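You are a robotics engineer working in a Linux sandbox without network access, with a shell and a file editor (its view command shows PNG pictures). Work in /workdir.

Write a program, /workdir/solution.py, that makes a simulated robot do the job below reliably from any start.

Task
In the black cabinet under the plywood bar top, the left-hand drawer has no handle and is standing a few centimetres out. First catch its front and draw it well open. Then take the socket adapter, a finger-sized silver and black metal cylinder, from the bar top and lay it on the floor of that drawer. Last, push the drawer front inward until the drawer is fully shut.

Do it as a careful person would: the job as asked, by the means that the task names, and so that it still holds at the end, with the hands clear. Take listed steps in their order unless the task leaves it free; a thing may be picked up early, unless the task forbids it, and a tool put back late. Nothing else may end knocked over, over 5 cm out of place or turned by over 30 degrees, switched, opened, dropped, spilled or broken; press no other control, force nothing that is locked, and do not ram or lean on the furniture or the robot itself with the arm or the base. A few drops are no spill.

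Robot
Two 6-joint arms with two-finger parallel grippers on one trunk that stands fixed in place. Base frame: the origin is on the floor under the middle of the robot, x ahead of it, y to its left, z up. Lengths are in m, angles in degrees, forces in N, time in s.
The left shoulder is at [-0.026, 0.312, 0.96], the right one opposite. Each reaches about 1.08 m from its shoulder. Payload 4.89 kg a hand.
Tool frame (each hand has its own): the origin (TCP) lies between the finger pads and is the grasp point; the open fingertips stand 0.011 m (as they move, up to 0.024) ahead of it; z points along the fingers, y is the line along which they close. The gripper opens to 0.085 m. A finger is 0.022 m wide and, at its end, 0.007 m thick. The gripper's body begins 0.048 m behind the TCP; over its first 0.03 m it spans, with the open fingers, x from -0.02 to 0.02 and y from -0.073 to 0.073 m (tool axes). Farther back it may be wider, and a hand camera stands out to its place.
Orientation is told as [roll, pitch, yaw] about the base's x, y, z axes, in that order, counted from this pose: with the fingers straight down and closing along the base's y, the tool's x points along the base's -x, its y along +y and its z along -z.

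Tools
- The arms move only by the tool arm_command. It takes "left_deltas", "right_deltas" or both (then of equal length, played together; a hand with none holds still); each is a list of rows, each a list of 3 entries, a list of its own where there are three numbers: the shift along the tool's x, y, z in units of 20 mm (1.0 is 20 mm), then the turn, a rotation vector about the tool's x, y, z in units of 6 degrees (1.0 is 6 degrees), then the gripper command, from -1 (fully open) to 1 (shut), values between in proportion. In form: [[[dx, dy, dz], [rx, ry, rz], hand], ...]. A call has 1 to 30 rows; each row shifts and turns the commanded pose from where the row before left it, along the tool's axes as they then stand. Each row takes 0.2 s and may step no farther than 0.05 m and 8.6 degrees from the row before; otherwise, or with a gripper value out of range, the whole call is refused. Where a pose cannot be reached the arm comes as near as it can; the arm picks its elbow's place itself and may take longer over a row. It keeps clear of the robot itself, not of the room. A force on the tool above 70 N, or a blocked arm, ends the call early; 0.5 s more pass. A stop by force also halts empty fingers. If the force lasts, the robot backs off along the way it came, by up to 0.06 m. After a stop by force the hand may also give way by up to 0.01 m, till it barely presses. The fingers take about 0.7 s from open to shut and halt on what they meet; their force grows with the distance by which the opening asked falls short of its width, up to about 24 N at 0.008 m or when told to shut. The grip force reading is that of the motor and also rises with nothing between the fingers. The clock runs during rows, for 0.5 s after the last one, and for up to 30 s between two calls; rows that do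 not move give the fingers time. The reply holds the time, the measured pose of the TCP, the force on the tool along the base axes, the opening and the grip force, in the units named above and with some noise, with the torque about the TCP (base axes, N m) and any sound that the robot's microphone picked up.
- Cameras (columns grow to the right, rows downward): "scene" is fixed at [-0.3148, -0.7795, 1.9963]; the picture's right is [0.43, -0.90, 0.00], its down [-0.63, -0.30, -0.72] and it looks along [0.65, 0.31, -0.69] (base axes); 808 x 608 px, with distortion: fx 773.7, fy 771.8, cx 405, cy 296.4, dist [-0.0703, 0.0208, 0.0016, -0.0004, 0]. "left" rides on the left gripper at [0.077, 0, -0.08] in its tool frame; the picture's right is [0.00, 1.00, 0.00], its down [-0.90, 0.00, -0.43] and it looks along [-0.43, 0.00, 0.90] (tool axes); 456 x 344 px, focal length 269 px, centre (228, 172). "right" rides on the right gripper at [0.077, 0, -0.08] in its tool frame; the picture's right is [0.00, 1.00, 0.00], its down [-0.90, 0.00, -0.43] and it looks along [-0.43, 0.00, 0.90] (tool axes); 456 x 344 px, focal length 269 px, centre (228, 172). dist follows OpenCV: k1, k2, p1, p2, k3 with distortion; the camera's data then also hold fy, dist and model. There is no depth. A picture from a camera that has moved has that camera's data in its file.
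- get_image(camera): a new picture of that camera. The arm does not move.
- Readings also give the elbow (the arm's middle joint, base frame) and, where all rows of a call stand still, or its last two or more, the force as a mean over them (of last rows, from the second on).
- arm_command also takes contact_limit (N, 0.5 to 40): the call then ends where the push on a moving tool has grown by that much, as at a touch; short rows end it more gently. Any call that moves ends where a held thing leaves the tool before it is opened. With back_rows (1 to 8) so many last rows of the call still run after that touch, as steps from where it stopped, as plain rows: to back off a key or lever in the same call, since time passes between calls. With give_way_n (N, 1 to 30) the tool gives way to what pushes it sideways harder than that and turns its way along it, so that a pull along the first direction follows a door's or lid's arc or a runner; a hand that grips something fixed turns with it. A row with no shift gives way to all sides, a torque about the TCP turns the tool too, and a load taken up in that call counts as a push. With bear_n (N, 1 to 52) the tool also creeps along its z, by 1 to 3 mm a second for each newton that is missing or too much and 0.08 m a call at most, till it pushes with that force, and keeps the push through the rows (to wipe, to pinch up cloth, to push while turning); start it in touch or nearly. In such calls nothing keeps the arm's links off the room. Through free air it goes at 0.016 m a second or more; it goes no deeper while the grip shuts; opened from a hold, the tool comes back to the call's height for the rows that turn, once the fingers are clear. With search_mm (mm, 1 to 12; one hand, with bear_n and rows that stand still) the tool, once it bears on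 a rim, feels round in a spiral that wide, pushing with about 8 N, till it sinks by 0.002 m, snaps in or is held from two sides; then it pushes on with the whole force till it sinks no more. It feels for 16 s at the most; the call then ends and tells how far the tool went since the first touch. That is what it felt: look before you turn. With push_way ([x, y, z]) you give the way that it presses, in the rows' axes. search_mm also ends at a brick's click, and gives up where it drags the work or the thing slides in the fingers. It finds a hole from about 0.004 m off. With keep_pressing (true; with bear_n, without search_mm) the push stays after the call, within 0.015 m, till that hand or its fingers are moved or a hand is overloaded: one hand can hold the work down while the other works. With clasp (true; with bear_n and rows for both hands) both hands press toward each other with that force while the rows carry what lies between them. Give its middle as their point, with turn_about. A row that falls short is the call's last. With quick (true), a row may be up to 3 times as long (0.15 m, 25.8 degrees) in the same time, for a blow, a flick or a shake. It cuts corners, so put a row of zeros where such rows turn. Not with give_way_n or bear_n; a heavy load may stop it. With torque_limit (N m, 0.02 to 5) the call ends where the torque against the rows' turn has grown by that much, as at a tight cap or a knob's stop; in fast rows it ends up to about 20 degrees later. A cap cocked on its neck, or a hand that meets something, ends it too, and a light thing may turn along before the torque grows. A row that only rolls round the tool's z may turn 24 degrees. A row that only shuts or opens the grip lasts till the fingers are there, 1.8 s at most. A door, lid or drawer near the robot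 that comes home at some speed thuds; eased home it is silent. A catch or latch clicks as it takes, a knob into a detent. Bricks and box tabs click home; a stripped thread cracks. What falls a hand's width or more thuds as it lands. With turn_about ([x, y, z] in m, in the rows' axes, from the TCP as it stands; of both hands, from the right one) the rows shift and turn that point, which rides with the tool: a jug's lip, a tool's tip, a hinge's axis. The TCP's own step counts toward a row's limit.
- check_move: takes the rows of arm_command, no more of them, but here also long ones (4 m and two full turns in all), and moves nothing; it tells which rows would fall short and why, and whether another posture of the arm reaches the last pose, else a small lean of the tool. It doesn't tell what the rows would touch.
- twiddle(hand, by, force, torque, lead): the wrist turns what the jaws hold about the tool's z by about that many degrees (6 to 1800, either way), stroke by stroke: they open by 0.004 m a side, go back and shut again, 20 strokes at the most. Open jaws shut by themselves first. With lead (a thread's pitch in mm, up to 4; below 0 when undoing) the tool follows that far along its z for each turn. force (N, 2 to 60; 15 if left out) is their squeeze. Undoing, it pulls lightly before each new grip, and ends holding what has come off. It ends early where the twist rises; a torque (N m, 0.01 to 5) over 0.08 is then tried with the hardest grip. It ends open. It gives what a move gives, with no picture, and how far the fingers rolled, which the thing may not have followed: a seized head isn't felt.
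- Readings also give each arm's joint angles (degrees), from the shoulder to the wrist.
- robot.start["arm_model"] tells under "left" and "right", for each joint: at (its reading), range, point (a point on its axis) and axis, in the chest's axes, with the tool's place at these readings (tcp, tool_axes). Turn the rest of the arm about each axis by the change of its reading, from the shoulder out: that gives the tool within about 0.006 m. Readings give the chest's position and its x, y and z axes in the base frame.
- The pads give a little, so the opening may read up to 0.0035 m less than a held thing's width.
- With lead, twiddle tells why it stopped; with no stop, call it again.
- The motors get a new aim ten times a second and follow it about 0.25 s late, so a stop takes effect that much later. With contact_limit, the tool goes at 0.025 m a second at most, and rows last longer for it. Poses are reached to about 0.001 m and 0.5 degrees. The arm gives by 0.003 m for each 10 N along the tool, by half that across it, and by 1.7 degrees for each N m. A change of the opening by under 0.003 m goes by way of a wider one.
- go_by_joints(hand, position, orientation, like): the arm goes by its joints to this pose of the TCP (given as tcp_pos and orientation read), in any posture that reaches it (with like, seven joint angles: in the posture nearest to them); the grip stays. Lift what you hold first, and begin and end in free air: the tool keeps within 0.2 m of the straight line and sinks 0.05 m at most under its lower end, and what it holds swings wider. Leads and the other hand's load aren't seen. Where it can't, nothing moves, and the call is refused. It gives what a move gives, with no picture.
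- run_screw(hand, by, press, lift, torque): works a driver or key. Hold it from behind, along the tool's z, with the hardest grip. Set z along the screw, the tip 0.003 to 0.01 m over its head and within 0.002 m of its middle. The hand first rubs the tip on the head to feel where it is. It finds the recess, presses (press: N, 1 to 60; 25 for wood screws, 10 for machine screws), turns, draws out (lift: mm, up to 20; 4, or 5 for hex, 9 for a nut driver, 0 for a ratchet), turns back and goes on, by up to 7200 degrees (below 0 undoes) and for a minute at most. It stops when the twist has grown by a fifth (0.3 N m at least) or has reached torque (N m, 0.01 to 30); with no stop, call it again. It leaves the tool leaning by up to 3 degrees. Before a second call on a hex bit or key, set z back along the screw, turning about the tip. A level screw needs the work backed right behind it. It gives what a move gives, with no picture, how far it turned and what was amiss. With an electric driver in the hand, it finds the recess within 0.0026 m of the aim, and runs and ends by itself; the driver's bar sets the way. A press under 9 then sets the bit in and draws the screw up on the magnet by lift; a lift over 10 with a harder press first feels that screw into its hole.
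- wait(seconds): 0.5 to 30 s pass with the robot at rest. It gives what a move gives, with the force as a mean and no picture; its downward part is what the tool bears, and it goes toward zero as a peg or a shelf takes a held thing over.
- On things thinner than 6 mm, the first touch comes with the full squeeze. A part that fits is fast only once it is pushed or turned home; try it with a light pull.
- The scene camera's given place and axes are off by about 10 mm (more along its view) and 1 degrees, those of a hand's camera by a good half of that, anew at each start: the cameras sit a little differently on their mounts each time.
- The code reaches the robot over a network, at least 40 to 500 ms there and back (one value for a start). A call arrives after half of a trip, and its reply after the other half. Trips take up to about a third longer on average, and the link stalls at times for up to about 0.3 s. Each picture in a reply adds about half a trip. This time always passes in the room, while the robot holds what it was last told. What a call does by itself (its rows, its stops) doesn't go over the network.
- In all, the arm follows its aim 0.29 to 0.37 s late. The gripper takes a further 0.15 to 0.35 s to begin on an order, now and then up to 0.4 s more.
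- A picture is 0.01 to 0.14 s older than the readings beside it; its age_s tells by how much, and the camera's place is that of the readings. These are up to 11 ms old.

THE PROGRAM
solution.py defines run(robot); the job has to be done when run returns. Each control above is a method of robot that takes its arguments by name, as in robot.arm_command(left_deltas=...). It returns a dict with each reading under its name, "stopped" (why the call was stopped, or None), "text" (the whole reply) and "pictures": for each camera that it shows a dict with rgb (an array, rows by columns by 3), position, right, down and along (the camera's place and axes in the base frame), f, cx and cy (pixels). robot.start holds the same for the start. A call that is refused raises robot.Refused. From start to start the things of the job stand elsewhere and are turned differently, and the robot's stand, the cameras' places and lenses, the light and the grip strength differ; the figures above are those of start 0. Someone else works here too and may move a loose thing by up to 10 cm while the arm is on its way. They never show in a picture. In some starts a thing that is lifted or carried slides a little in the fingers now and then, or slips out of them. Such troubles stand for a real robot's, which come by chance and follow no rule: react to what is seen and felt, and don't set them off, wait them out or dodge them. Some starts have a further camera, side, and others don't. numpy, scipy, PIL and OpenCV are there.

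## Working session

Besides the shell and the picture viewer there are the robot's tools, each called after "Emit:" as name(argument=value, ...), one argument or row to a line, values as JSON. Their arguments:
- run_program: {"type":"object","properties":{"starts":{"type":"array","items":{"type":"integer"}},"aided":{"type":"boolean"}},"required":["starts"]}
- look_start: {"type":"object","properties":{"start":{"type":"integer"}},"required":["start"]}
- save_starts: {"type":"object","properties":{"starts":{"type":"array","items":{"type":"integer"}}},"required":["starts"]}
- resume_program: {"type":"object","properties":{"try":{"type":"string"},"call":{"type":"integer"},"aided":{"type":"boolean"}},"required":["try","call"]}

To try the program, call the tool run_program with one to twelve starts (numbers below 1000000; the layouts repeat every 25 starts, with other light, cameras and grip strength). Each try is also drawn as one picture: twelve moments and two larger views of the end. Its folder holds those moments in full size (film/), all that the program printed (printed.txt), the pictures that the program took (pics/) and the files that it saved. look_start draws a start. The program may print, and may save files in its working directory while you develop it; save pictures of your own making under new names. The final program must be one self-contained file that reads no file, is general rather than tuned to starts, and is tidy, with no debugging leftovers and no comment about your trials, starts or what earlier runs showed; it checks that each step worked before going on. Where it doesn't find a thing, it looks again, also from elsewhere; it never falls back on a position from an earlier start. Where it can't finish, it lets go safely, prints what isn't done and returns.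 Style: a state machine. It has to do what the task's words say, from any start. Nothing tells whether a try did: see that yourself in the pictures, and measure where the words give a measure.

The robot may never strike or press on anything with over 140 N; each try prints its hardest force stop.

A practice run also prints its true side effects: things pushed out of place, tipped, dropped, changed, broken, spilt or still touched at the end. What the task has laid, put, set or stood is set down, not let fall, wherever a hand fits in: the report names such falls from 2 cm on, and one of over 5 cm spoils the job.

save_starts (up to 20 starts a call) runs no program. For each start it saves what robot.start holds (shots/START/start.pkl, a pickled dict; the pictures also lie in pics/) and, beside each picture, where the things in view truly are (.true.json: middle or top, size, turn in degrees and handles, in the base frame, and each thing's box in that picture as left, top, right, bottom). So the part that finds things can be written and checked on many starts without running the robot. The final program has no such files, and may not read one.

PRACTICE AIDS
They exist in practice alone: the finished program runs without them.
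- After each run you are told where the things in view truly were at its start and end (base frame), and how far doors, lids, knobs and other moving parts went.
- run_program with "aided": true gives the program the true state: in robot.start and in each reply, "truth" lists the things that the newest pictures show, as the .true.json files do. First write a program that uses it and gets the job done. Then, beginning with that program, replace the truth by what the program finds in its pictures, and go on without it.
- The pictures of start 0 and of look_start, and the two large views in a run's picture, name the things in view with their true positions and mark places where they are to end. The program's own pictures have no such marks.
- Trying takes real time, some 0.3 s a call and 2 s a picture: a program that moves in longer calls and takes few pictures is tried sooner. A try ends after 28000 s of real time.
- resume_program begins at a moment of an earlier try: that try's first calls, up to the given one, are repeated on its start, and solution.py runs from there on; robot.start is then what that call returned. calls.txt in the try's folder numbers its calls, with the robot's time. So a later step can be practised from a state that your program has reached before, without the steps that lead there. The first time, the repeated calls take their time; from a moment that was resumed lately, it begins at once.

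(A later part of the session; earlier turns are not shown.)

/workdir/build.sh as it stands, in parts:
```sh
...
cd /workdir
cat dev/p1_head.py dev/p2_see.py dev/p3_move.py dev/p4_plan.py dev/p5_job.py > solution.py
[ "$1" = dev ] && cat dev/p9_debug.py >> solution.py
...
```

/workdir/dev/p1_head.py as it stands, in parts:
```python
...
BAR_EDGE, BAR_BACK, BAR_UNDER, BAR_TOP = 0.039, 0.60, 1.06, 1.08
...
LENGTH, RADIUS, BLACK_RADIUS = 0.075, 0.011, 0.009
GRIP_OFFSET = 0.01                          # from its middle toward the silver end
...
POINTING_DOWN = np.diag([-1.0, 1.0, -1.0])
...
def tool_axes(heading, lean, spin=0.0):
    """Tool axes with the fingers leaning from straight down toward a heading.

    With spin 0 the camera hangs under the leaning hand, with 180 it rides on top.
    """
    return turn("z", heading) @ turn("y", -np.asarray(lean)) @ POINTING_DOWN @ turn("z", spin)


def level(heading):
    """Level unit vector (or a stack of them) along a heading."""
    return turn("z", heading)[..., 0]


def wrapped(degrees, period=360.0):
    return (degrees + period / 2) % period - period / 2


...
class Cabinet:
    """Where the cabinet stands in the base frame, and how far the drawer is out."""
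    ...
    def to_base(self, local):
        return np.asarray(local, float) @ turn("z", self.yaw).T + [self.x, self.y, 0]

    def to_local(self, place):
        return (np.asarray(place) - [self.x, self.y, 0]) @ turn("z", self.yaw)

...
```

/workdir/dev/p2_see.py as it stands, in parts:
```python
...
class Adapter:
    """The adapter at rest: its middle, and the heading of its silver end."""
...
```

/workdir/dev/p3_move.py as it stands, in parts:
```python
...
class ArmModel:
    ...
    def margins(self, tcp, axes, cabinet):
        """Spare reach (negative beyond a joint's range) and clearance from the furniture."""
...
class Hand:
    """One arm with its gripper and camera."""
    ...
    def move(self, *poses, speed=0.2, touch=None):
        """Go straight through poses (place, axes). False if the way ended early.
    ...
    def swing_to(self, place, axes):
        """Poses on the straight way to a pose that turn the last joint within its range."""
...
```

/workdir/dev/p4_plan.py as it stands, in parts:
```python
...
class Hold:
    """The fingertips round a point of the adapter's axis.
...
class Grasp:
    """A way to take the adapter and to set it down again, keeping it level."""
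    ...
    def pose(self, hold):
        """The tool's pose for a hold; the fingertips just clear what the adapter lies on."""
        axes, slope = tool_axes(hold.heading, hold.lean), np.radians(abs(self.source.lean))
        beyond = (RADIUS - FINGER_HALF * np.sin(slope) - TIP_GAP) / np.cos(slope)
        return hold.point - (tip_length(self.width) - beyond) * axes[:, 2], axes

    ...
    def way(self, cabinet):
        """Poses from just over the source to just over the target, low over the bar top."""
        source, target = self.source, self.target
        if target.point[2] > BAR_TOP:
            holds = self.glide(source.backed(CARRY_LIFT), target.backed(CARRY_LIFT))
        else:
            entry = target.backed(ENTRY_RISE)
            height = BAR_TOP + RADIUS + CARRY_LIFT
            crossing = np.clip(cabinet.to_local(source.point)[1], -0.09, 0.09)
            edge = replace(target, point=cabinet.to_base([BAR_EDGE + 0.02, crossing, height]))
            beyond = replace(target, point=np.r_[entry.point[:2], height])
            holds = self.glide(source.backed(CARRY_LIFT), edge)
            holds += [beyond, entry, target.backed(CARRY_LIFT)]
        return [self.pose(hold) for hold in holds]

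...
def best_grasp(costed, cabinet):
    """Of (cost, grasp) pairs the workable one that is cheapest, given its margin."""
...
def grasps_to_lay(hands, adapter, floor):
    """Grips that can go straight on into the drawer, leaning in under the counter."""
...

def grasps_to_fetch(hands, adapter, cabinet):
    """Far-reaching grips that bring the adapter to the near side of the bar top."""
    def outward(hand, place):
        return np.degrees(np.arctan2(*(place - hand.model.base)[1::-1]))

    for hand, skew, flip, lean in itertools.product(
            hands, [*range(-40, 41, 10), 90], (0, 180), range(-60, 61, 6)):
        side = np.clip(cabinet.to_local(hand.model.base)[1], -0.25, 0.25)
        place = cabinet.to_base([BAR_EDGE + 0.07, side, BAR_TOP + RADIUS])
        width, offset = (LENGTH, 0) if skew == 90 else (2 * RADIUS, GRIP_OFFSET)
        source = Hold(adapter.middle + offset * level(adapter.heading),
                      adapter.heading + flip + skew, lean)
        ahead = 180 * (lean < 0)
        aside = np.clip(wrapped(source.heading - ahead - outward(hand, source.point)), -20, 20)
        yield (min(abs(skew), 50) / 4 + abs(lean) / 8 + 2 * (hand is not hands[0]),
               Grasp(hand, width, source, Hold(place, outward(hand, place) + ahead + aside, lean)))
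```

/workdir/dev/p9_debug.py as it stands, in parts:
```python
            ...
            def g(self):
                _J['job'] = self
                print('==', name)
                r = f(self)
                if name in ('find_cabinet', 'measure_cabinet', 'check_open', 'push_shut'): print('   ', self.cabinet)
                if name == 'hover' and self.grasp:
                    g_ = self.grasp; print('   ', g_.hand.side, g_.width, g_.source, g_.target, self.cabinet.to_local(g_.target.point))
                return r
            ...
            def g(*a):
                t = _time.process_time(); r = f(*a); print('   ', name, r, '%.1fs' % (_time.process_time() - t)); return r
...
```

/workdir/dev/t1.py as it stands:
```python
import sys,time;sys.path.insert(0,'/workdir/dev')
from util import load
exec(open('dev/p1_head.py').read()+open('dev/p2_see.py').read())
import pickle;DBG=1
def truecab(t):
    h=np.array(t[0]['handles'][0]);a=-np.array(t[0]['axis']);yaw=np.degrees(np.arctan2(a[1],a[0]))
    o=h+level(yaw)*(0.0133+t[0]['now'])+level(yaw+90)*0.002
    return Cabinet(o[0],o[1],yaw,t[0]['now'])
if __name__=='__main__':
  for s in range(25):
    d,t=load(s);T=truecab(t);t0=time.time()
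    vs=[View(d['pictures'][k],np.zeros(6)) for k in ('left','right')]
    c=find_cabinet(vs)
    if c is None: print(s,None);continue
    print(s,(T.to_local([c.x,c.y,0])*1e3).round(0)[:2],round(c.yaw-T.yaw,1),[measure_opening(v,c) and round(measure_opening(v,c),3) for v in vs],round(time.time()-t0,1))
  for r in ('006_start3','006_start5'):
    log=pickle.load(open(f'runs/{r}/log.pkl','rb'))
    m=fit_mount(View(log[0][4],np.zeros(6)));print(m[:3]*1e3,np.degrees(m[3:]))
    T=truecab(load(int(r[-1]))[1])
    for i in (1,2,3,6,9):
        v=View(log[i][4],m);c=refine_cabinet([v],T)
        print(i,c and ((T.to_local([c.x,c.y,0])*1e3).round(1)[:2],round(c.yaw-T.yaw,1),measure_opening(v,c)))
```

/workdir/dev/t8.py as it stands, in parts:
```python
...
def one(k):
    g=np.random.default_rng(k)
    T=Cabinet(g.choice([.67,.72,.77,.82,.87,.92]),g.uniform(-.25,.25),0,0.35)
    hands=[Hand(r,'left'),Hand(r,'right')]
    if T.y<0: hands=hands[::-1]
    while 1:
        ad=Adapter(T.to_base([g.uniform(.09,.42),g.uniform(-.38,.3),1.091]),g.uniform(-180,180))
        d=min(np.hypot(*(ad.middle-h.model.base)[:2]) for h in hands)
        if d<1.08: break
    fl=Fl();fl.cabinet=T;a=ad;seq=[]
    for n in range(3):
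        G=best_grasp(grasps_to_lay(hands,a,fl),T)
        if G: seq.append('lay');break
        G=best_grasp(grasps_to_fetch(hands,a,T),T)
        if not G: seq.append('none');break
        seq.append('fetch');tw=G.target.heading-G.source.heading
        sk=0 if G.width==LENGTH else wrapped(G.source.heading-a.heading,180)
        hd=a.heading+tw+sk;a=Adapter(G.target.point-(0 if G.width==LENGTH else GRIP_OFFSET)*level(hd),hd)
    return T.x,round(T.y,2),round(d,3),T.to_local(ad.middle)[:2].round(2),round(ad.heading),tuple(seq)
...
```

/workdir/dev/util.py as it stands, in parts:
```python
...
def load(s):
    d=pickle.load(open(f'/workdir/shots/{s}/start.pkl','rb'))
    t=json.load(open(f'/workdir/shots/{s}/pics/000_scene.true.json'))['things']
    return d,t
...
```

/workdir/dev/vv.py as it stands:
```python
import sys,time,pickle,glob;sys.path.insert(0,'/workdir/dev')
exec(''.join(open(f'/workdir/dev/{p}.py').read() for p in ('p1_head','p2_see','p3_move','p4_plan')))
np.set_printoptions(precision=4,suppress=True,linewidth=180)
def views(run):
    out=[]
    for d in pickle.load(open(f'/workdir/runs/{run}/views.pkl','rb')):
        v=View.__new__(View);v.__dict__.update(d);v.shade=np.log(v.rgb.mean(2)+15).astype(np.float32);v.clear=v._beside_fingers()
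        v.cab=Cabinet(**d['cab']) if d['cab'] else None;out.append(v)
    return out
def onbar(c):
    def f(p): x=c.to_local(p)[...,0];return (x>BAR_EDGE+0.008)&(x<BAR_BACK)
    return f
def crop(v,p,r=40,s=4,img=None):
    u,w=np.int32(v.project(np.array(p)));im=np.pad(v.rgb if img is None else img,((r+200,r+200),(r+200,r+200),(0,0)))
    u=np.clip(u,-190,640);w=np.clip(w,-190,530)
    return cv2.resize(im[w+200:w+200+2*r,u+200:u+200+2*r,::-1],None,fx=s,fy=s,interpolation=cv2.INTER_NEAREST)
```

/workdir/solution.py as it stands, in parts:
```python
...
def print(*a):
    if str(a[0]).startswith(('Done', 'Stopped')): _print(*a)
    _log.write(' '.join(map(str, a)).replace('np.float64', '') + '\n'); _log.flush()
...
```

View /workdir/runs/009_start1/film.png

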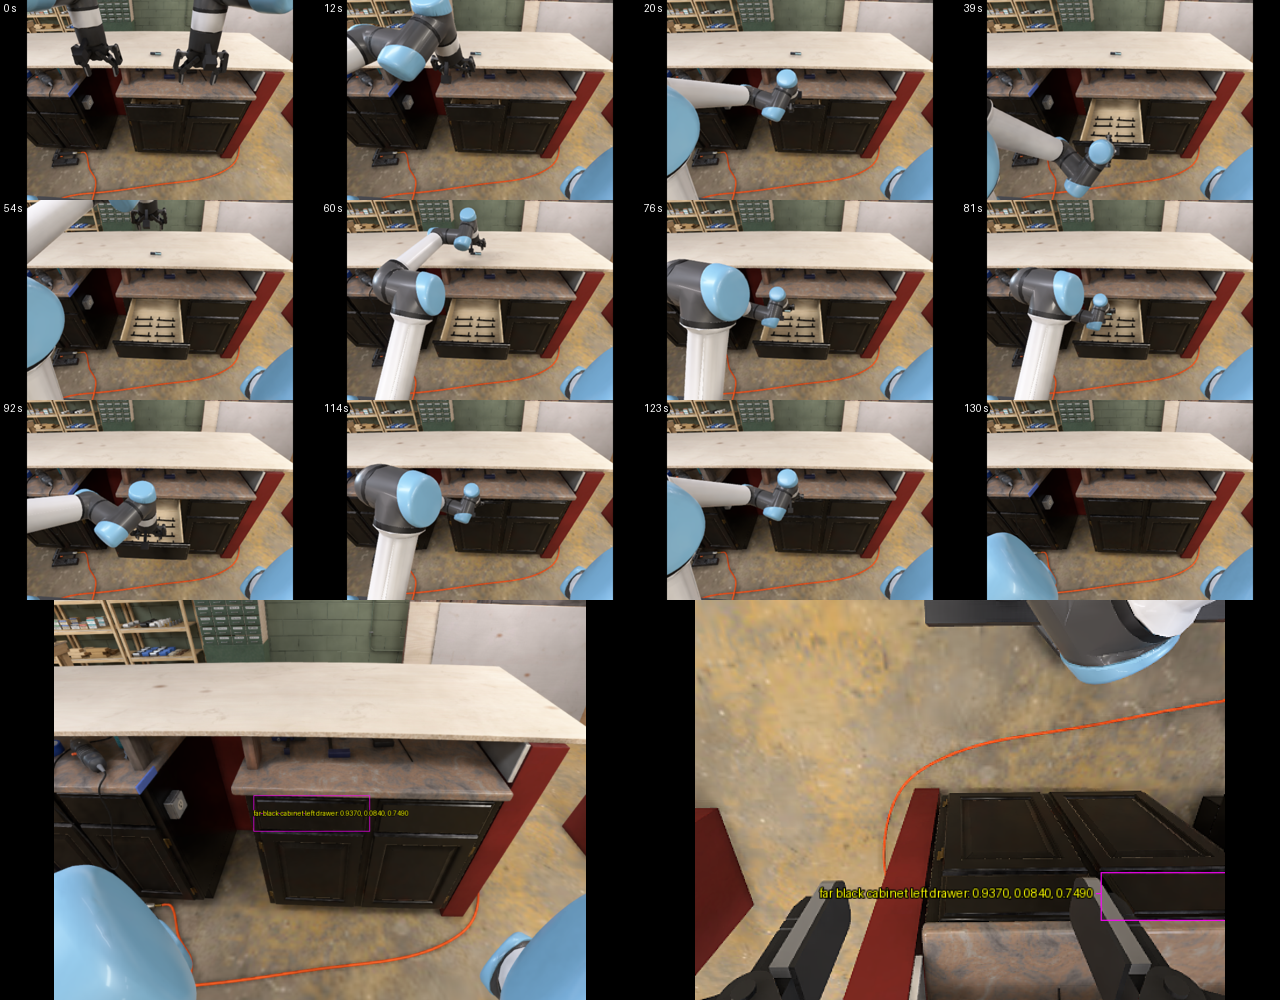

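```bash
cd /workdir && cat runs/009_start1/log.txt | cut -c1-220; cat runs/009_start15/log.txt | cut -c1-260
```

```text
== find_cabinet
    guess_cabinet Cabinet(x=(0.7941509280804081), y=(0.0585175480435316), yaw=(-3.0), opening=0.0) 1.6s
    Cabinet(x=(0.7941509280804081), y=(0.0585175480435316), yaw=(-3.0), opening=0.0)
== measure_cabinet
   r 13  at [-0.4683 -0.5829  1.3001] F [-0.4, -0.6, 0.0] w 0.0851 t 5.0   
   l 11  at [-0.0593  0.1993  1.2003] F [-0.4, -0.2, -1.0] w 0.0851 t 8.0   
   view 0
    fit_mount [ 0.0062 -0.002  -0.0065 -0.0015  0.0026  0.0006] 0.5s
   l 10  at [-0.3183  0.049   1.2189] F [-0.4, -0.1, 0.4] w 0.0851 t 11.6   
   view 1
    guess_cabinet Cabinet(x=(0.7900000000000004), y=(0.05999999999999987), yaw=(0.0), opening=0.0) 2.0s
    refine_cabinet Cabinet(x=(0.7698305408074378), y=(0.08300000194955104), yaw=(-0.08000000000000004), opening=0.0) 0.1s
   l 8  at [-0.1427 -0.0002  1.0482] F [-0.4, -0.6, 0.3] w 0.0851 t 16.3   
   view 2
    refine_cabinet Cabinet(x=(0.7691638747906215), y=(0.08300093279151631), yaw=(-1.1102230246251565e-16), opening=0.0) 0.1s
    measure_opening 0.061901224467648785 0.0s
    Cabinet(x=(0.7691638747906215), y=(0.08300093279151631), yaw=(-1.1102230246251565e-16), opening=(0.061901224467648785))
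== draw_open
   l 14  at [-0.1658  0.0016  0.9649] F [0.2, 0.1, -0.6] w 0.0851 t 20.3   
   l 8  at [-0.1176  0.0002  0.8761] F [0.1, 0.3, 0.5] w 0.0851 t 22.6   
   l 4 4 at [-0.0921 -0.0019  0.8332] F [1.0, -0.4, -0.4] w 0.0851 t 25.9   
   l 10 15 at [-0.387   0.004   0.8342] F [3.4, 0.1, 0.5] w 0.0851 t 39.0   
   l 5  at [-0.3811  0.0015  0.833 ] F [0.0, -0.2, -0.8] w 0.0851 t 40.8   
   l 10  at [-0.4574  0.0034  0.9628] F [-0.3, -0.5, 0.5] w 0.0851 t 43.6   
== check_open
   l 14  at [-0.3232  0.0009  1.1707] F [-0.7, -0.2, 0.7] w 0.0851 t 47.2   
   view 3
    measure_opening 0.3487822164352574 0.2s
    Cabinet(x=(0.7691638747906215), y=(0.08300093279151631), yaw=(-1.1102230246251565e-16), opening=(0.3487822164352574))
== map_floor
   l 7  at [-0.1876 -0.0012  1.0806] F [0.5, 0.0, 0.6] w 0.0851 t 49.8   
   view 4
== find_adapter
   l 4  at [-0.1872 -0.0052  1.1588] F [-0.6, -0.2, -0.2] w 0.0851 t 51.6   
   l 8  at [-0.0792  0.0037  1.3301] F [-0.5, -0.2, -0.3] w 0.0851 t 54.0   
   view 5
    find_adapter Adapter(middle=array([0.9661, 0.0871, 1.091 ]), heading=(265.3674748388196)) 0.1s
== hover
   l 9  at [0.1329 0.0095 1.1895] F [0.3, -0.5, 0.3] w 0.0851 t 57.2   
   view 6
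    find_adapter Adapter(middle=array([0.9664, 0.086 , 1.091 ]), heading=(264.9784495971282)) 0.1s
    left 0.075 Hold(point=array([0.9664, 0.086 , 1.091 ]), heading=(354.9784495971282), lean=36) Hold(point=array([0.7344, 0.148 , 0.733 ]), heading=(-1.1102230246251565e-16), lean=30) [-0.0348  0.065   0.733 ]
== grip
   l 6  at [0.1668 0.0058 1.14  ] F [0.6, 0.0, 0.2] w 0.0851 t 59.6   
   view 7
    find_adapter Adapter(middle=array([0.9663, 0.0859, 1.091 ]), heading=(265.60936848324855)) 0.1s
   l 5  at [0.175  0.0046 1.1244] F [-0.1, 0.1, -0.4] w 0.0851 t 61.7   
   l 12 4 at [0.1901 0.0036 1.099 ] F [-0.6, 0.6, 0.0] w 0.0851 t 64.9   
   l 3  at [0.19   0.0036 1.0992] F [0.3, -0.7, -0.1] w 0.0752 t 66.7   
== carry
   l 5  at [0.1759 0.0047 1.1241] F [0.0, -0.3, -0.6] w 0.0752 t 68.5   
   view 8
   l 35  at [-0.0524  0.0635  0.7669] F [0.5, 1.2, -1.2] w 0.0746 t 77.3   
   view 9
== set_down
   l 15 3 at [-0.0453  0.0649  0.7498] F [0.6, -0.5, 0.8] w 0.0746 t 80.5 stopped in row 11 (left hand): the force on the tool changed by as much as was asked; the commanded pose now l  
   view 10
   l 3  at [-0.0455  0.0649  0.7498] F [-0.3, -0.2, 0.5] w 0.085 t 82.5   
   l 15  at [-0.1749  0.0654  0.9695] F [-0.3, 1.0, 0.8] w 0.085 t 86.3   
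== check_drawer
   l 8  at [-0.1893  0.0011  1.0797] F [0.2, 0.7, 0.3] w 0.085 t 88.7   
   view 11
    find_adapter Adapter(middle=array([0.7296, 0.1476, 0.733 ]), heading=(268.8774067161244)) 0.1s
== push_shut
   l 8  at [-0.4007 -0.0026  0.9707] F [-0.2, -0.1, -0.7] w 0.085 t 91.5   
   l 3  at [-0.4005 -0.0026  0.9707] F [-0.8, -0.5, 0.6] w 0.0001 t 93.7   
   l 7  at [-0.4039  0.0022  0.8925] F [-0.5, -0.2, 0.7] w 0.0001 t 95.8   
   l 4 5 at [-0.4028  0.0007  0.8401] F [0.9, -0.1, -0.4] w 0.0001 t 99.1   
   l 12 15 at [-0.0579 -0.0013  0.8362] F [-4.1, -1.7, -0.6] w 0.0001 t 114.1   
   l 25 10 at [-0.043   0.0006  0.8383] F [-1.2, -0.2, 0.6] w 0.0001 t 118.2 stopped in row 17 (left hand): the force on the tool changed by as much as was asked; the commanded pose now l  
   l 6  at [-0.0735  0.0004  0.8397] F [0.2, -0.2, -0.3] w 0.0001 t 120.2   
   l 10  at [-0.1531  0.0002  0.9683] F [0.2, 0.5, 0.0] w 0.0001 t 123.0   
   l 3  at [-0.153   0.0002  0.9683] F [0.1, -0.2, -0.1] w 0.0848 t 125.4   
    Cabinet(x=(0.7691638747906215), y=(0.08300093279151631), yaw=(-1.1102230246251565e-16), opening=0.0)
== clear_away
   l 18  at [-0.4706  0.4173  1.2979] F [0.2, -0.1, 0.2] w 0.0848 t 129.7   
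Done: the adapter lies in the drawer, and the drawer is shut.
== find_cabinet
    guess_cabinet Cabinet(x=(0.7150000000000003), y=(-0.20000000000000007), yaw=(0.0), opening=0.0) 2.0s
    Cabinet(x=(0.7150000000000003), y=(-0.20000000000000007), yaw=(0.0), opening=0.0)
== measure_cabinet
   l 14  at [-0.4135  0.6997  1.2994] F [-0.2, -0.9, -0.2] w 0.085 t 5.6   
   r 8  at [-0.0595 -0.2019  1.2005] F [0.4, -0.6, 0.2] w 0.0853 t 7.9   
   view 0
    fit_mount [ 0.0046  0.0052  0.0113 -0.005   0.     -0.0035] 0.6s
   r 12  at [-0.3221  0.0534  1.2201] F [0.3, -0.4, -0.4] w 0.0853 t 11.8   
   view 1
    guess_cabinet Cabinet(x=(0.7195790882471094), y=(-0.21795856431317234), yaw=(-3.0), opening=0.0) 2.3s
    refine_cabinet Cabinet(x=(0.7224067113085868), y=(-0.21192663079751795), yaw=(0.47999999999999865), opening=0.0) 0.1s
   r 9  at [-0.1368 -0.      1.0524] F [-0.3, -0.2, -0.5] w 0.0853 t 16.9   
   view 2
    refine_cabinet Cabinet(x=(0.7210733780564847), y=(-0.21192616537639353), yaw=(0.37999999999999795), opening=0.0) 0.2s
    measure_opening 0.06252243925457329 0.1s
    Cabinet(x=(0.7210733780564847), y=(-0.21192616537639353), yaw=(0.37999999999999795), opening=(0.06252243925457329))
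== draw_open
   r 14  at [-0.1687 -0.0013  0.9606] F [0.1, -0.9, 0.4] w 0.0853 t 20.9   
   r 7  at [-0.1162  0.0008  0.8756] F [-0.4, -0.3, -0.8] w 0.0853 t 23.0   
   r 4 4 at [-0.092  -0.0003  0.8329] F [0.3, 0.4, 0.2] w 0.0853 t 26.1   
   r 10 15 at [-0.3609  0.0003  0.833 ] F [3.5, -1.6, 2.5] w 0.0853 t 37.6   ["right hand out of reach, approached as far as the arm can: row 8 (row 8: the arm would meet the robot's body; short by 0.031 m and 0.0 degrees)"]
   r 4  at [-0.3532 -0.0002  0.832 ] F [-0.2, -0.2, -0.2] w 0.0853 t 39.2   
   r 10  at [-0.4276 -0.0005  0.9631] F [-0.7, 0.4, -0.1] w 0.0853 t 41.9   
== check_open
   r 14  at [-0.2931 -0.0026  1.17  ] F [0.2, 1.8, 0.0] w 0.0853 t 45.5   
   view 3
    measure_opening 0.3206110980306306 0.1s
    Cabinet(x=(0.7210733780564847), y=(-0.21192616537639353), yaw=(0.37999999999999795), opening=(0.3206110980306306))
== draw_open
   r 14  at [-0.4275  0.0009  0.9625] F [-1.2, -0.1, -0.1] w 0.0853 t 49.3   
   r 8  at [-0.3728  0.0023  0.876 ] F [0.6, -1.0, 0.5] w 0.0853 t 51.6   
   r 4 4 at [-0.3497 -0.0007  0.8313] F [0.2, 0.0, 0.0] w 0.0853 t 54.8   
   r 4 15 at [-0.3606 -0.0001  0.832 ] F [4.0, -0.2, 0.8] w 0.0853 t 56.1   ["right hand out of reach, approached as far as the arm can: row 1 (row 1: the arm would meet the robot's body; short by 0.009 m and 0.0 degrees)"]
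   r 4  at [-0.353  -0.0007  0.8321] F [0.3, 0.4, 0.0] w 0.0853 t 57.6   
   r 10  at [-0.4289 -0.0014  0.9607] F [0.4, -0.1, -0.6] w 0.0853 t 60.4   
== check_open
   r 14  at [-0.2939  0.0015  1.1695] F [-0.2, 0.0, 0.3] w 0.0853 t 63.9   
   view 4
    measure_opening 0.321044645303541 0.1s
    Cabinet(x=(0.7210733780564847), y=(-0.21192616537639353), yaw=(0.37999999999999795), opening=(0.321044645303541))
== draw_open
   r 14  at [-0.4258  0.0029  0.9658] F [-0.1, -0.2, -0.2] w 0.0853 t 67.8   
   r 8  at [-0.3745 -0.0032  0.8751] F [0.6, -0.1, -0.2] w 0.0853 t 70.1   
   r 4 4 at [-0.3521  0.0001  0.8343] F [0.8, -0.4, -0.2] w 0.0853 t 73.2   
   r 3 15 at [-0.3619 -0.0001  0.8341] F [-0.1, 0.5, -0.5] w 0.0853 t 74.4   ["right hand out of reach, approached as far as the arm can: row 1 (row 1: the arm would meet the robot's body; short by 0.027 m and 0.0 degrees)"]
   r 4  at [-0.3551 -0.0001  0.8334] F [-0.4, -0.8, 0.7] w 0.0853 t 76.0   
   r 10  at [-0.4281 -0.0008  0.9619] F [0.3, -0.2, 1.0] w 0.0853 t 78.7   
== check_open
   r 14  at [-0.2961  0.0009  1.1713] F [-0.5, -0.6, -0.4] w 0.0853 t 82.3   
   view 5
    measure_opening 0.3213616859993732 0.1s
    Cabinet(x=(0.7210733780564847), y=(-0.21192616537639353), yaw=(0.37999999999999795), opening=(0.3213616859993732))
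== draw_open
   r 14  at [-0.429   0.0009  0.963 ] F [-0.2, -0.1, -0.3] w 0.0853 t 86.1   
   r 8  at [-0.375  -0.0008  0.8759] F [0.2, 0.0, 1.3] w 0.0853 t 88.4   
   r 4 4 at [-0.3495  0.0003  0.8335] F [0.4, -0.4, 0.0] w 0.0853 t 91.5   
   r 4 15 at [-0.3617  0.0004  0.8322] F [4.7, 0.1, 2.4] w 0.0853 t 92.8   ["right hand out of reach, approached as far as the arm can: row 1 (row 1: the arm would meet the robot's body; short by 0.006 m and 0.0 degrees)"]
   r 4  at [-0.3561 -0.0002  0.8323] F [0.3, 0.2, 0.3] w 0.0853 t 94.4   
   r 10  at [-0.4295  0.0019  0.9617] F [-0.3, -0.9, 0.4] w 0.0853 t 97.2   
== check_open
   r 14  at [-0.2964  0.0018  1.17  ] F [-0.6, 0.3, -0.3] w 0.0853 t 100.7   
   view 6
    measure_opening 0.32244587288244003 0.1s
    Cabinet(x=(0.7210733780564847), y=(-0.21192616537639353), yaw=(0.37999999999999795), opening=(0.32244587288244003))
== draw_open
   r 14  at [-0.4289 -0.0013  0.9642] F [1.3, -0.7, -1.0] w 0.0853 t 104.5   
   r 8  at [-0.3748 -0.001   0.8763] F [-0.1, 0.0, 0.2] w 0.0853 t 106.9   
   r 4 4 at [-0.3527 -0.0005  0.8322] F [-0.5, 0.2, 0.1] w 0.0853 t 110.0   
   r 3 15 at [-0.36   -0.0012  0.8324] F [0.0, 0.1, -0.2] w 0.0853 t 111.0   ["right hand out of reach, approached as far as the arm can: row 1 (row 1: the arm would meet the robot's body; short by 0.033 m and 0.0 degrees)"]
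   r 4  at [-0.3514 -0.0003  0.8323] F [-1.1, 1.2, -0.1] w 0.0853 t 112.5   
   r 10  at [-0.4263  0.0009  0.9623] F [0.4, 0.1, -0.2] w 0.0853 t 115.2   
== check_open
   r 14  at [-0.2911  0.0003  1.1719] F [-0.8, -0.5, 0.9] w 0.0853 t 118.8   
   view 7
    measure_opening 0.3219498341185193 0.1s
    Cabinet(x=(0.7210733780564847), y=(-0.21192616537639353), yaw=(0.37999999999999795), opening=(0.3219498341185193))
Stopped: step 'draw_open' did not succeed. Not done: draw the drawer open, lay the adapter in it, push the drawer shut.
```

```bash
cd /workdir && cat > dev/ex4.py <<'EOF'


def rows_through(hand, poses):
    tcp, axes, rows = hand.tcp, hand.axes, []
    for place, target in poses:
        swing = Rotation.from_matrix(axes.T @ target).as_rotvec(degrees=True)
        rows.append([(((place - tcp) @ axes) / 0.02).tolist(), (swing / 6).tolist(), -1])
        tcp, axes = place, target
    return rows

def run(robot):
    hand = Hand(robot, 'right'); other = Hand(robot, 'left')
    other.move(*other.swing_to(np.array([0.3, 0.5, 1.3]), POINTING_DOWN))
    hand.move(*hand.swing_to(np.array([0.42, -0.2, 1.1]), tool_axes(0, 15, -90)))
    first = True
    for lean in (30, 15, 5, -5):
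        for y in (0.05, -0.05, -0.15, -0.22, -0.3):
            out = []
            for spin in (-90, 90):
                axes = tool_axes(0, lean, spin)
                if spin == 90: continue
                poses = [(np.array([0.5, y, 0.83]), axes)] + [(np.array([x, y, 0.83]), axes) for x in np.arange(0.42, 0.139, -0.02)]
                r = robot.check_move(right_deltas=rows_through(hand, poses))
                if first: print({k: v for k, v in r.items() if k != 'pictures'}); first = False
                import re
                m = re.search(r'row (\d+)[^;]*', r['text'])
                print(lean, y, m and ('x=%.2f' % poses[int(m.group(1)) - 1][0][0], r['text'][:160]))
EOF
cat dev/p1_head.py dev/p2_see.py dev/p3_move.py dev/ex4.py > solution.py
```

```text
(no output)
```

Emit:
run_program(
  starts=[4],
)

```text
start 4: the program ran to its end; ended at 9 s after 22 calls; force stops 0; side effects: none; picture: runs/010_start4/film.png
truly, at the start (base frame, m): far black cabinet left drawer middle [0.977, 0.134, 0.749], slid to 0.06 (shut 0.0, open 0.36); socket adapter middle [0.99, 0.035, 1.091], turned 33.0 degrees; far black cabinet left drawer floor top [1.007, 0.132, 0.722], turned -90.0 degrees
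truly, at the end (base frame, m): far black cabinet left drawer middle [0.977, 0.134, 0.749], slid to 0.06 (shut 0.0, open 0.36); socket adapter middle [0.99, 0.035, 1.091], turned 33.0 degrees; far black cabinet left drawer floor top [1.007, 0.132, 0.722], turned -90.0 degrees
truly, parts that move: far black cabinet left drawer slides from 0 (shut) to 360 (open) mm: 60 at the start, 60 to 60 on the way, 60 at the end
 last pose from here; it does with the tool turned by [-9.0, 11.0, -5.0] degrees about the base axes)", 'right hand would fall short': "row 14, 15, 16 (row 14: the arm would meet the robot's body; short by 0.021 m and 0.0 degrees; no clear posture reaches the last pose from here; it does with the tool turned by [-9.0, 11.0, -5.0] degrees about the base axes)"}
30 0.05 ('x=0.18', "right hand would fall short: row 14, 15, 16 (row 14: the arm would meet the robot's body; short by 0.021 m and 0.0 degrees; no clear posture reaches the last po")
30 -0.05 ('x=0.20', "right hand would fall short: row 13, 14, 15, 16 (row 13: the arm would meet the robot's body; short by 0.006 m and 0.0 degrees; no clear posture reaches the las")
30 -0.15 ('x=0.20', "right hand would fall short: row 13, 14, 15, 16 (row 13: the arm would meet the robot's body; short by 0.022 m and 0.0 degrees; no clear posture reaches the las")
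30 -0.22 ('x=0.36', "right hand would fall short: row 5, 6, 7, 8, 9, 10, 11, 12, 13, 14, 15, 16 (row 5: the arm would meet the robot's body; short by 0.005 m and 0.0 degrees; no cle")
30 -0.3 ('x=0.42', "right hand would fall short: row 2, 3, 4, 5, 6, 7, 8, 9, 10, 11, 12, 13, 14, 15, 16 (row 2: the arm would meet the robot's body; short by 0.005 m and 0.0 degree")
15 0.05 None
15 -0.05 None
15 -0.15 None
15 -0.22 ('x=0.28', "right hand would fall short: row 9, 10, 11, 12, 13, 14, 15, 16 (row 9: the arm would meet the robot's body; short by 0.008 m and 0.0 degrees; another posture of")
15 -0.3 ('x=0.34', "right hand would fall short: row 6, 7, 8, 9, 10, 11, 12, 13, 14, 15, 16 (row 6: the arm would meet the robot's body; short by 0.013 m and 0.0 degrees; no clear ")
5 0.05 None
5 -0.05 None
5 -0.15 None
5 -0.22 ('x=0.22', "right hand would fall short: row 12, 13, 14, 15, 16 (row 12: the arm would meet the robot's body; short by 0.013 m and 0.0 degrees; no clear posture reaches the")
5 -0.3 ('x=0.28', "right hand would fall short: row 9, 10, 11, 12, 13, 14, 15, 16 (row 9: the arm would meet the robot's body; short by 0.022 m and 0.0 degrees; no clear posture r")
-5 0.05 None
-5 -0.05 None
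-5 -0.15 None
-5 -0.22 ('x=0.14', "right hand would fall short: row 16 (row 16: the arm would meet the robot's body; short by 0.022 m and 0.0 degrees; no clear posture reaches the last pose from ")
-5 -0.3 ('x=0.22', "right hand would fall short: row 12, 13, 14, 15, 16 (row 12: the arm would meet the robot's body; short by 0.022 m and 0.0 degrees; no clear posture reaches the")
```

```bash
cd /workdir && cat runs/009_start4/log.txt | cut -c1-250 | sed -n 28,100p; cat dev/t5.py dev/t3.py
```

```text
    measure_opening 0.3506073061427955 0.2s
    Cabinet(x=(0.8678989242176514), y=(0.1366571501736951), yaw=(0.09999999999999853), opening=(0.3506073061427955))
== map_floor
   l 7  at [-0.1885 -0.0007  1.0811] F [0.7, -0.7, 0.2] w 0.0851 t 50.3   
   view 4
== find_adapter
   l 4  at [-0.1891  0.0004  1.1608] F [-0.3, 0.7, -1.0] w 0.0851 t 52.0   
   l 8  at [-0.0804 -0.001   1.3302] F [0.4, 0.5, 0.2] w 0.0851 t 54.4   
   view 5
    find_adapter None 0.1s
   l 6  at [-0.0797  0.1513  1.3293] F [0.0, 0.3, -0.9] w 0.0851 t 56.6   
   view 6
    find_adapter Adapter(middle=array([0.9928, 0.0355, 1.091 ]), heading=(208.57230377728123)) 0.1s
== hover
   l 16  at [-0.5671  0.3643  1.3007] F [0.2, 0.2, 0.2] w 0.0851 t 61.6   
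   r 19  at [-0.0594 -0.2002  1.2011] F [0.6, 0.5, 0.7] w 0.0853 t 66.1   
   view 7
    fit_mount [ 0.0054 -0.003  -0.006   0.0006  0.004   0.002 ] 0.5s
   r 7  at [ 0.0531 -0.1411  1.1952] F [-0.5, -1.2, 0.6] w 0.0853 t 69.0   
   view 8
    find_adapter Adapter(middle=array([0.9911, 0.0357, 1.091 ]), heading=(212.78669323392165)) 0.1s
    right 0.022 Hold(point=array([0.9827, 0.0303, 1.091 ]), heading=(392.7866932339217), lean=48) Hold(point=array([ 0.9773, -0.1132,  1.091 ]), heading=(21.061891401974567), lean=48) [ 0.109 -0.25   1.091]
== grip
   r 6  at [ 0.0798 -0.1279  1.1452] F [-0.3, 0.1, 0.2] w 0.0853 t 71.2   
   view 9
    find_adapter Adapter(middle=array([0.9915, 0.0356, 1.091 ]), heading=(212.74184413708252)) 0.1s
   r 5  at [ 0.0876 -0.1238  1.1315] F [0.3, -0.1, 0.8] w 0.0853 t 73.3   
   r 13 4 at [ 0.1019 -0.1145  1.1051] F [0.0, 0.6, 0.6] w 0.0853 t 76.6   
   r 3  at [ 0.1019 -0.1145  1.1051] F [-0.8, 0.6, -1.0] w 0.0219 t 78.7   
== carry
   r 6  at [ 0.0875 -0.1249  1.1309] F [0.3, 0.1, -1.1] w 0.0219 t 80.7   
   view 10
   r 8  at [ 0.0802 -0.2615  1.1315] F [0.4, 0.3, -1.0] w 0.0219 t 83.2   
   view 11
== set_down
   r 16 3 at [ 0.0927 -0.2562  1.1053] F [-0.1, -0.9, -0.3] w 0.0219 t 87.1 stopped in row 15 (right hand): the force on the tool changed by as much as was asked; the commanded pose now   
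   view 12
   r 3  at [ 0.0927 -0.2562  1.1053] F [0.4, -0.3, 0.2] w 0.04 t 89.4   
   r 9  at [-0.0017 -0.2922  1.1963] F [-0.8, 0.4, -0.7] w 0.04 t 92.0   
   r 3  at [-0.0016 -0.2921  1.1963] F [-0.1, -0.3, 0.0] w 0.0851 t 93.9   
== find_adapter
   r 7  at [-0.0803 -0.2493  1.3288] F [-0.2, 0.3, 0.8] w 0.0851 t 96.0   
   view 13
    find_adapter Adapter(middle=array([ 0.9828, -0.1083,  1.091 ]), heading=(200.47426052129572)) 0.1s
== hover
   r 7  at [ 0.041  -0.2732  1.1983] F [-0.7, -1.0, -0.1] w 0.0851 t 99.0   
   view 14
    find_adapter Adapter(middle=array([ 0.9823, -0.1073,  1.091 ]), heading=(200.96601549955093)) 0.1s
    right 0.022 Hold(point=array([ 0.973 , -0.1109,  1.091 ]), heading=(380.96601549955096), lean=36) Hold(point=array([ 0.9773, -0.1132,  1.091 ]), heading=(20.32209125572628), lean=36) [ 0.109 -0.25   1.091]
== grip
   r 6  at [ 0.0696 -0.2603  1.146 ] F [0.8, -0.5, 0.3] w 0.0851 t 101.3   
   view 15
    find_adapter Adapter(middle=array([ 0.9825, -0.1073,  1.091 ]), heading=(201.4583393418549)) 0.1s
   r 5  at [ 0.0805 -0.2587  1.1327] F [-0.5, -0.6, 0.8] w 0.0851 t 103.3   
   r 12 4 at [ 0.0944 -0.2532  1.1068] F [0.0, 0.4, 0.6] w 0.0851 t 106.5   
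   r 3  at [ 0.0944 -0.2531  1.1073] F [0.5, -0.6, 1.1] w 0.0205 t 109.0   
== carry
   r 5  at [ 0.0798 -0.2575  1.1309] F [-0.2, -0.2, -0.7] w 0.0205 t 110.7   
   view 16
   r 8  at [ 0.0827 -0.259   1.1327] F [-0.7, -0.1, -0.7] w 0.0205 t 113.3   
   view 17
== set_down
   r 16 3 at [ 0.0984 -0.2536  1.1076] F [-1.3, -0.1, -0.3] w 0.0205 t 117.3 stopped in row 16 (right hand): the force on the tool changed by as much as was asked; the commanded pose now   
   view 18
   r 3  at [ 0.0984 -0.2536  1.1076] F [0.3, 0.3, -0.5] w 0.041 t 119.2   
   r 8  at [ 0.0369 -0.2756  1.1976] F [-0.2, -0.2, -0.4] w 0.041 t 121.6   
   r 3  at [ 0.0369 -0.2755  1.1976] F [0.1, 0.1, 0.2] w 0.0849 t 123.5   
== find_adapter
   r 7  at [-0.0781 -0.2507  1.3304] F [0.2, 0.5, 0.1] w 0.0849 t 125.6   
   view 19
    find_adapter Adapter(middle=array([ 0.9875, -0.1106,  1.091 ]), heading=(198.27414766637494)) 0.1s
== hover
   r 7  at [ 0.0421 -0.2728  1.1975] F [-0.8, -0.3, 0.2] w 0.0849 t 128.3   
exec(open('dev/vv.py').read())
from util import load
class R: pass
for s,ad in ((4,Adapter(np.array([0.9979,-0.063,1.091]),180)),(18,Adapter(np.array([0.944,0.3365,1.091]),191))):
    V=views(f'008_start{s}');T=V[4].cab;F=FloorMap(V[4],T);print(T,[F.best_spot(f) is not None and T.to_local(F.best_spot(f)) for f in (LENGTHWISE,CROSSWISE)])
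    r=R();r.start=load(s)[0];hands=[Hand(r,'left'),Hand(r,'right')]
    for c,g in grasps_to_lay(hands,ad,F):
        if g.width>0.05 or abs(wrapped(g.source.heading))>90: continue
        poses=[g.pose(g.source),g.pose(g.source.backed(HOVER)),*g.way(T),g.pose(g.target)]
        sp,cl=g.hand.model.margins(*map(np.array,zip(*poses)),T)
        print(g.hand.side,g.source.lean,(sp*1000).round().astype(int),(cl*1000).round().astype(int))
import sys,time;sys.path.insert(0,'/workdir/dev')
from util import load
from t1 import truecab
exec(''.join(open(f'dev/{p}.py').read() for p in ('p1_head','p2_see','p3_move','p4_plan')))
import pickle
log=pickle.load(open('runs/006_start3/log.pkl','rb'));T=Cabinet(**truecab(load(3)[1]).__dict__);T.opening=0.339
F=FloorMap(View(log[13][4],fit_mount(View(log[0][4],np.zeros(6)))),T)
for fp in (LENGTHWISE,CROSSWISE): print(T.to_local(F.best_spot(fp)),F.room_at(F.best_spot(fp)+fp).min())
class R: pass
class Fl:
    def best_spot(s,fp): return s.cabinet.to_base([-0.038,0.065,FLOOR_Z+RADIUS])
def desc(g,ad,T): return g and (g.hand.side,'lean',g.source.lean,g.width,'skew',round(wrapped(g.source.heading-ad.heading,180)),'hd',round(wrapped(g.source.heading)),float(round(g.margin(T),3)))
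for s in range(25):
    d,t=load(s);T=Cabinet(**truecab(t).__dict__);T.opening=0.35
    r=R();r.start=d;fl=Fl();fl.cabinet=T
    hands=[Hand(r,'left'),Hand(r,'right')]
    if T.y<0: hands=hands[::-1]
    a=[x for x in t if 'adapter' in x['name']]
    ad=Adapter(np.array(a[0]['centre']),a[0]['yaw'])
    t0=time.time()
    g=best_grasp(grasps_to_lay(hands,ad,fl),T);kind='lay';g2=None
    if g is None:
        g=best_grasp(grasps_to_fetch(hands,ad,T),T);kind='FETCH'
        if g:
            a2=Adapter(g.target.point,g.target.heading+(90 if g.width==LENGTH else 0))
            g2=desc(best_grasp(grasps_to_lay([g.hand],a2,fl),T),a2,T)
    print(s,np.round([T.x,T.y],2),hands[0].side,T.to_local(ad.middle).round(2)[:2],round(ad.heading),kind,desc(g,ad,T),g2,round(time.time()-t0,2))
```

```bash
cd /workdir && python3 - <<'EOF'
exec(open('dev/vv.py').read())
from util import load
from t1 import truecab
for s in range(25):
    d,t=load(s);T=truecab(t);a=[x for x in t if 'adapter' in x['name']][0]
    T=Cabinet(**T.__dict__)
    print(s,'cab %.3f %.3f %.0f'%(T.x,T.y,T.yaw),'ad',T.to_local(a['centre'])[:2].round(3),round(a['yaw']-T.yaw),'dist',[round(float(np.hypot(a['centre'][0]+0.026,a['centre'][1]-y)),3) for y in (0.312,-0.312)])
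EOF
```

```text
0 cab 0.673 -0.483 -45 ad [ 0.177 -0.126] 15 dist [1.249, 0.83]
1 cab 0.768 0.084 -0 ad [0.197 0.003] 85 dist [1.016, 1.068]
2 cab 0.718 0.134 -0 ad [ 0.163 -0.113] 75 dist [0.953, 0.966]
3 cab 0.768 0.134 -0 ad [0.173 0.103] -132 dist [0.97, 1.112]
4 cab 0.868 0.134 -0 ad [ 0.122 -0.099] 33 dist [1.053, 1.074]
5 cab 0.668 -0.065 -0 ad [ 0.283 -0.278] -27 dist [1.176, 0.977]
6 cab 0.718 -0.116 -0 ad [ 0.309 -0.181] -80 dist [1.216, 1.053]
7 cab 0.718 0.084 -0 ad [0.285 0.08 ] -179 dist [1.04, 1.134]
8 cab 0.768 0.034 -0 ad [ 0.24  -0.141] 33 dist [1.116, 1.054]
9 cab 0.718 0.084 -0 ad [0.317 0.171] 66 dist [1.063, 1.203]
10 cab 0.768 0.184 -0 ad [ 0.263 -0.008] 173 dist [1.066, 1.164]
11 cab 0.718 0.184 -0 ad [ 0.094 -0.111] -58 dist [0.871, 0.922]
12 cab 0.768 -0.066 -0 ad [0.202 0.093] 75 dist [1.036, 1.052]
13 cab 0.768 0.134 -0 ad [0.23  0.009] 165 dist [1.038, 1.121]
14 cab 0.718 -0.016 -0 ad [ 0.266 -0.159] -105 dist [1.121, 1.019]
15 cab 0.718 -0.215 -0 ad [0.272 0.097] 32 dist [1.103, 1.034]
16 cab 0.768 0.084 -0 ad [0.1   0.207] 124 dist [0.894, 1.078]
17 cab 0.768 -0.065 -0 ad [ 0.245 -0.065] -45 dist [1.129, 1.055]
18 cab 0.818 0.134 -0 ad [0.212 0.02 ] -133 dist [1.068, 1.154]
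19 cab 0.718 0.184 -0 ad [0.32  0.044] -83 dist [1.067, 1.193]
20 cab 0.768 0.134 -0 ad [ 0.164 -0.182] -70 dist [1.023, 0.994]
21 cab 0.718 0.134 -0 ad [ 0.23 -0.03] -74 dist [0.996, 1.059]
22 cab 0.718 0.084 -0 ad [0.248 0.115] -110 dist [0.998, 1.116]
23 cab 0.768 -0.165 -0 ad [0.251 0.029] 148 dist [1.137, 1.06]
24 cab 0.668 -0.065 -0 ad [ 0.318 -0.088] 93 dist [1.114, 1.024]
```

```bash
cd /workdir && python3 - <<'EOF'
exec(open('dev/vv.py').read())
from util import load
class R: pass
r=R();r.start=load(1)[0];h=Hand(r,'left');m=h.model
print(m.upper,m.fore,m.aside,m.link,m.tool,m.limits)
T=Cabinet(3,0,0)
for z in (1.091,1.116):
  print('z',z)
  for lean in (0,12,24,30,38,48,60,72,80):
    out=[]
    for hd in (-60,-40,-20,-10,0,10,20,40,60):
        best=0
        for d in np.arange(0.7,1.3,0.002):
            hold=Hold(np.r_[(m.base+d*level(0))[:2],z],hd,lean);g=Grasp(h,0.022,hold,hold)
            if m.margins(*g.pose(hold),T)[0][0]>0.01: best=d
        out.append(best)
    print(lean,np.round(out,3))
EOF
```

```text
0.42502413828932917 0.39207514060223253 0.13403528999999997 0.10000718 0.24200161000000006 [[-170.  170.]
 [ -95.  112.]
 [   2.  164.]
 [ -66.  273.]
 [-170.  170.]
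 [-175.  175.]]
z 1.091
0 [0.818 0.818 0.818 0.818 0.818 0.818 0.818 0.818 0.818]
12 [0.848 0.866 0.878 0.882 0.882 0.882 0.878 0.868 0.852]
24 [0.88  0.916 0.938 0.942 0.944 0.942 0.938 0.916 0.884]
30 [0.896 0.94  0.964 0.972 0.974 0.972 0.964 0.94  0.9  ]
38 [0.918 0.968 1.    1.006 1.008 1.006 0.998 0.968 0.92 ]
48 [0.942 1.002 1.036 1.044 1.046 1.042 1.032 0.996 0.944]
60 [0.97  1.03  1.066 1.076 1.078 1.074 1.062 1.02  0.962]
72 [0.    1.042 1.082 1.092 1.096 1.09  1.076 1.028 0.   ]
80 [0.    1.036 1.084 1.098 1.102 1.096 1.082 1.026 0.   ]
z 1.116
0 [0.804 0.804 0.804 0.804 0.804 0.804 0.804 0.804 0.804]
12 [0.836 0.854 0.866 0.868 0.87  0.868 0.866 0.856 0.838]
24 [0.868 0.904 0.926 0.932 0.932 0.932 0.926 0.904 0.872]
30 [0.884 0.928 0.954 0.96  0.962 0.96  0.954 0.928 0.888]
38 [0.906 0.958 0.99  0.996 1.    0.996 0.988 0.958 0.91 ]
48 [0.932 0.992 1.028 1.036 1.038 1.034 1.024 0.988 0.934]
60 [0.96  1.024 1.06  1.07  1.072 1.068 1.056 1.014 0.956]
72 [0.    1.036 1.076 1.088 1.092 1.086 1.072 1.024 0.   ]
80 [0.    1.034 1.082 1.094 1.1   1.094 1.078 1.022 0.   ]
```

```bash
cd /workdir && python3 - <<'EOF'
import re
p='dev/p4_plan.py';s=open(p).read()
s=s.replace('''            edge = replace(target, point=cabinet.to_base([BAR_EDGE + 0.02, crossing, height]))
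''','''            edge = Hold(cabinet.to_base([BAR_EDGE + 0.02, crossing, height]), target.heading,
                        max(source.lean, target.lean))
''')
i=s.index('def grasps_to_fetch')
s=s[:i]+'''def grasps_to_fetch(hands, adapter, floor):
    """Far-reaching grips that bring the adapter to where an arm can take it on from."""
    def outward(hand, place):
        return np.degrees(np.arctan2(*(place - hand.model.base)[1::-1]))

    cabinet = floor.cabinet
    for taker in hands:
        side = np.clip(cabinet.to_local(taker.model.base)[1], -0.25, 0.25)
        place = cabinet.to_base([BAR_EDGE + 0.06, side, BAR_TOP + RADIUS])
        staged = Adapter(place, outward(taker, place))
        if not best_grasp(grasps_to_lay([taker], staged, floor), cabinet):
            continue
        for hand, skew, flip, lean in itertools.product(
                hands, [*range(-40, 41, 10), 90], (0, 180), range(-60, 61, 6)):
            width, offset = (LENGTH, 0) if skew == 90 else (2 * RADIUS, GRIP_OFFSET)
            source = Hold(adapter.middle + offset * level(adapter.heading),
                          adapter.heading + flip + skew, lean)
            ahead = 180 * (lean < 0)
            aside = np.clip(wrapped(source.heading - ahead - outward(hand, source.point)), -10, 10)
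            cost = min(abs(skew), 50) / 4 + abs(lean) / 8
            yield (cost + 2 * (hand is not hands[0]) + 2 * (hand is not taker),
                   Grasp(hand, width, source, Hold(place, staged.heading + ahead + aside, lean)))
'''
open(p,'w').write(s)
p='dev/t8.py';s=open(p).read();s=s.replace('grasps_to_fetch(hands,a,T)','grasps_to_fetch(hands,a,fl)');open(p,'w').write(s)
EOF
time python3 dev/t8.py
```

```text
{(48, 1): array([-0.033,  0.065,  0.733]), (48, -1): array([-0.037, -0.067,  0.733]), (45, 1): array([-0.041,  0.059,  0.733]), (45, -1): array([-0.045, -0.067,  0.733])}
0 0.95 Counter({('lay',): 138})
0.95 1.0 Counter({('lay',): 69, ('fetch', 'lay'): 17, ('none',): 4})
1.0 1.03 Counter({('fetch', 'lay'): 35, ('lay',): 26, ('none',): 3})
1.03 1.06 Counter({('fetch', 'lay'): 51, ('none',): 18})
1.06 1.1 Counter({('none',): 32, ('fetch', 'lay'): 7})
0.82 0.21 0.986 [ 0.18 -0.34] -68 ('none',)
0.92 -0.25 1.035 [ 0.17 -0.3 ] 78 ('none',)
0.72 0.01 1.029 [0.31 0.08] 23 ('none',)
0.92 0.13 1.027 [0.16 0.15] 77 ('none',)
0.92 0.14 0.99 [ 0.09 -0.29] 127 ('none',)
0.87 0.16 0.995 [ 0.16 -0.34] -82 ('none',)
0.92 0.12 0.987 [ 0.1  -0.31] -53 ('none',)
0.82 -0.02 1.037 [ 0.26 -0.19] 90 ('none',)
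0.87 -0.16 1.014 [0.15 0.27] 124 ('none',)
real	2m58.566s
user	5m46.378s
sys	0m0.501s
```

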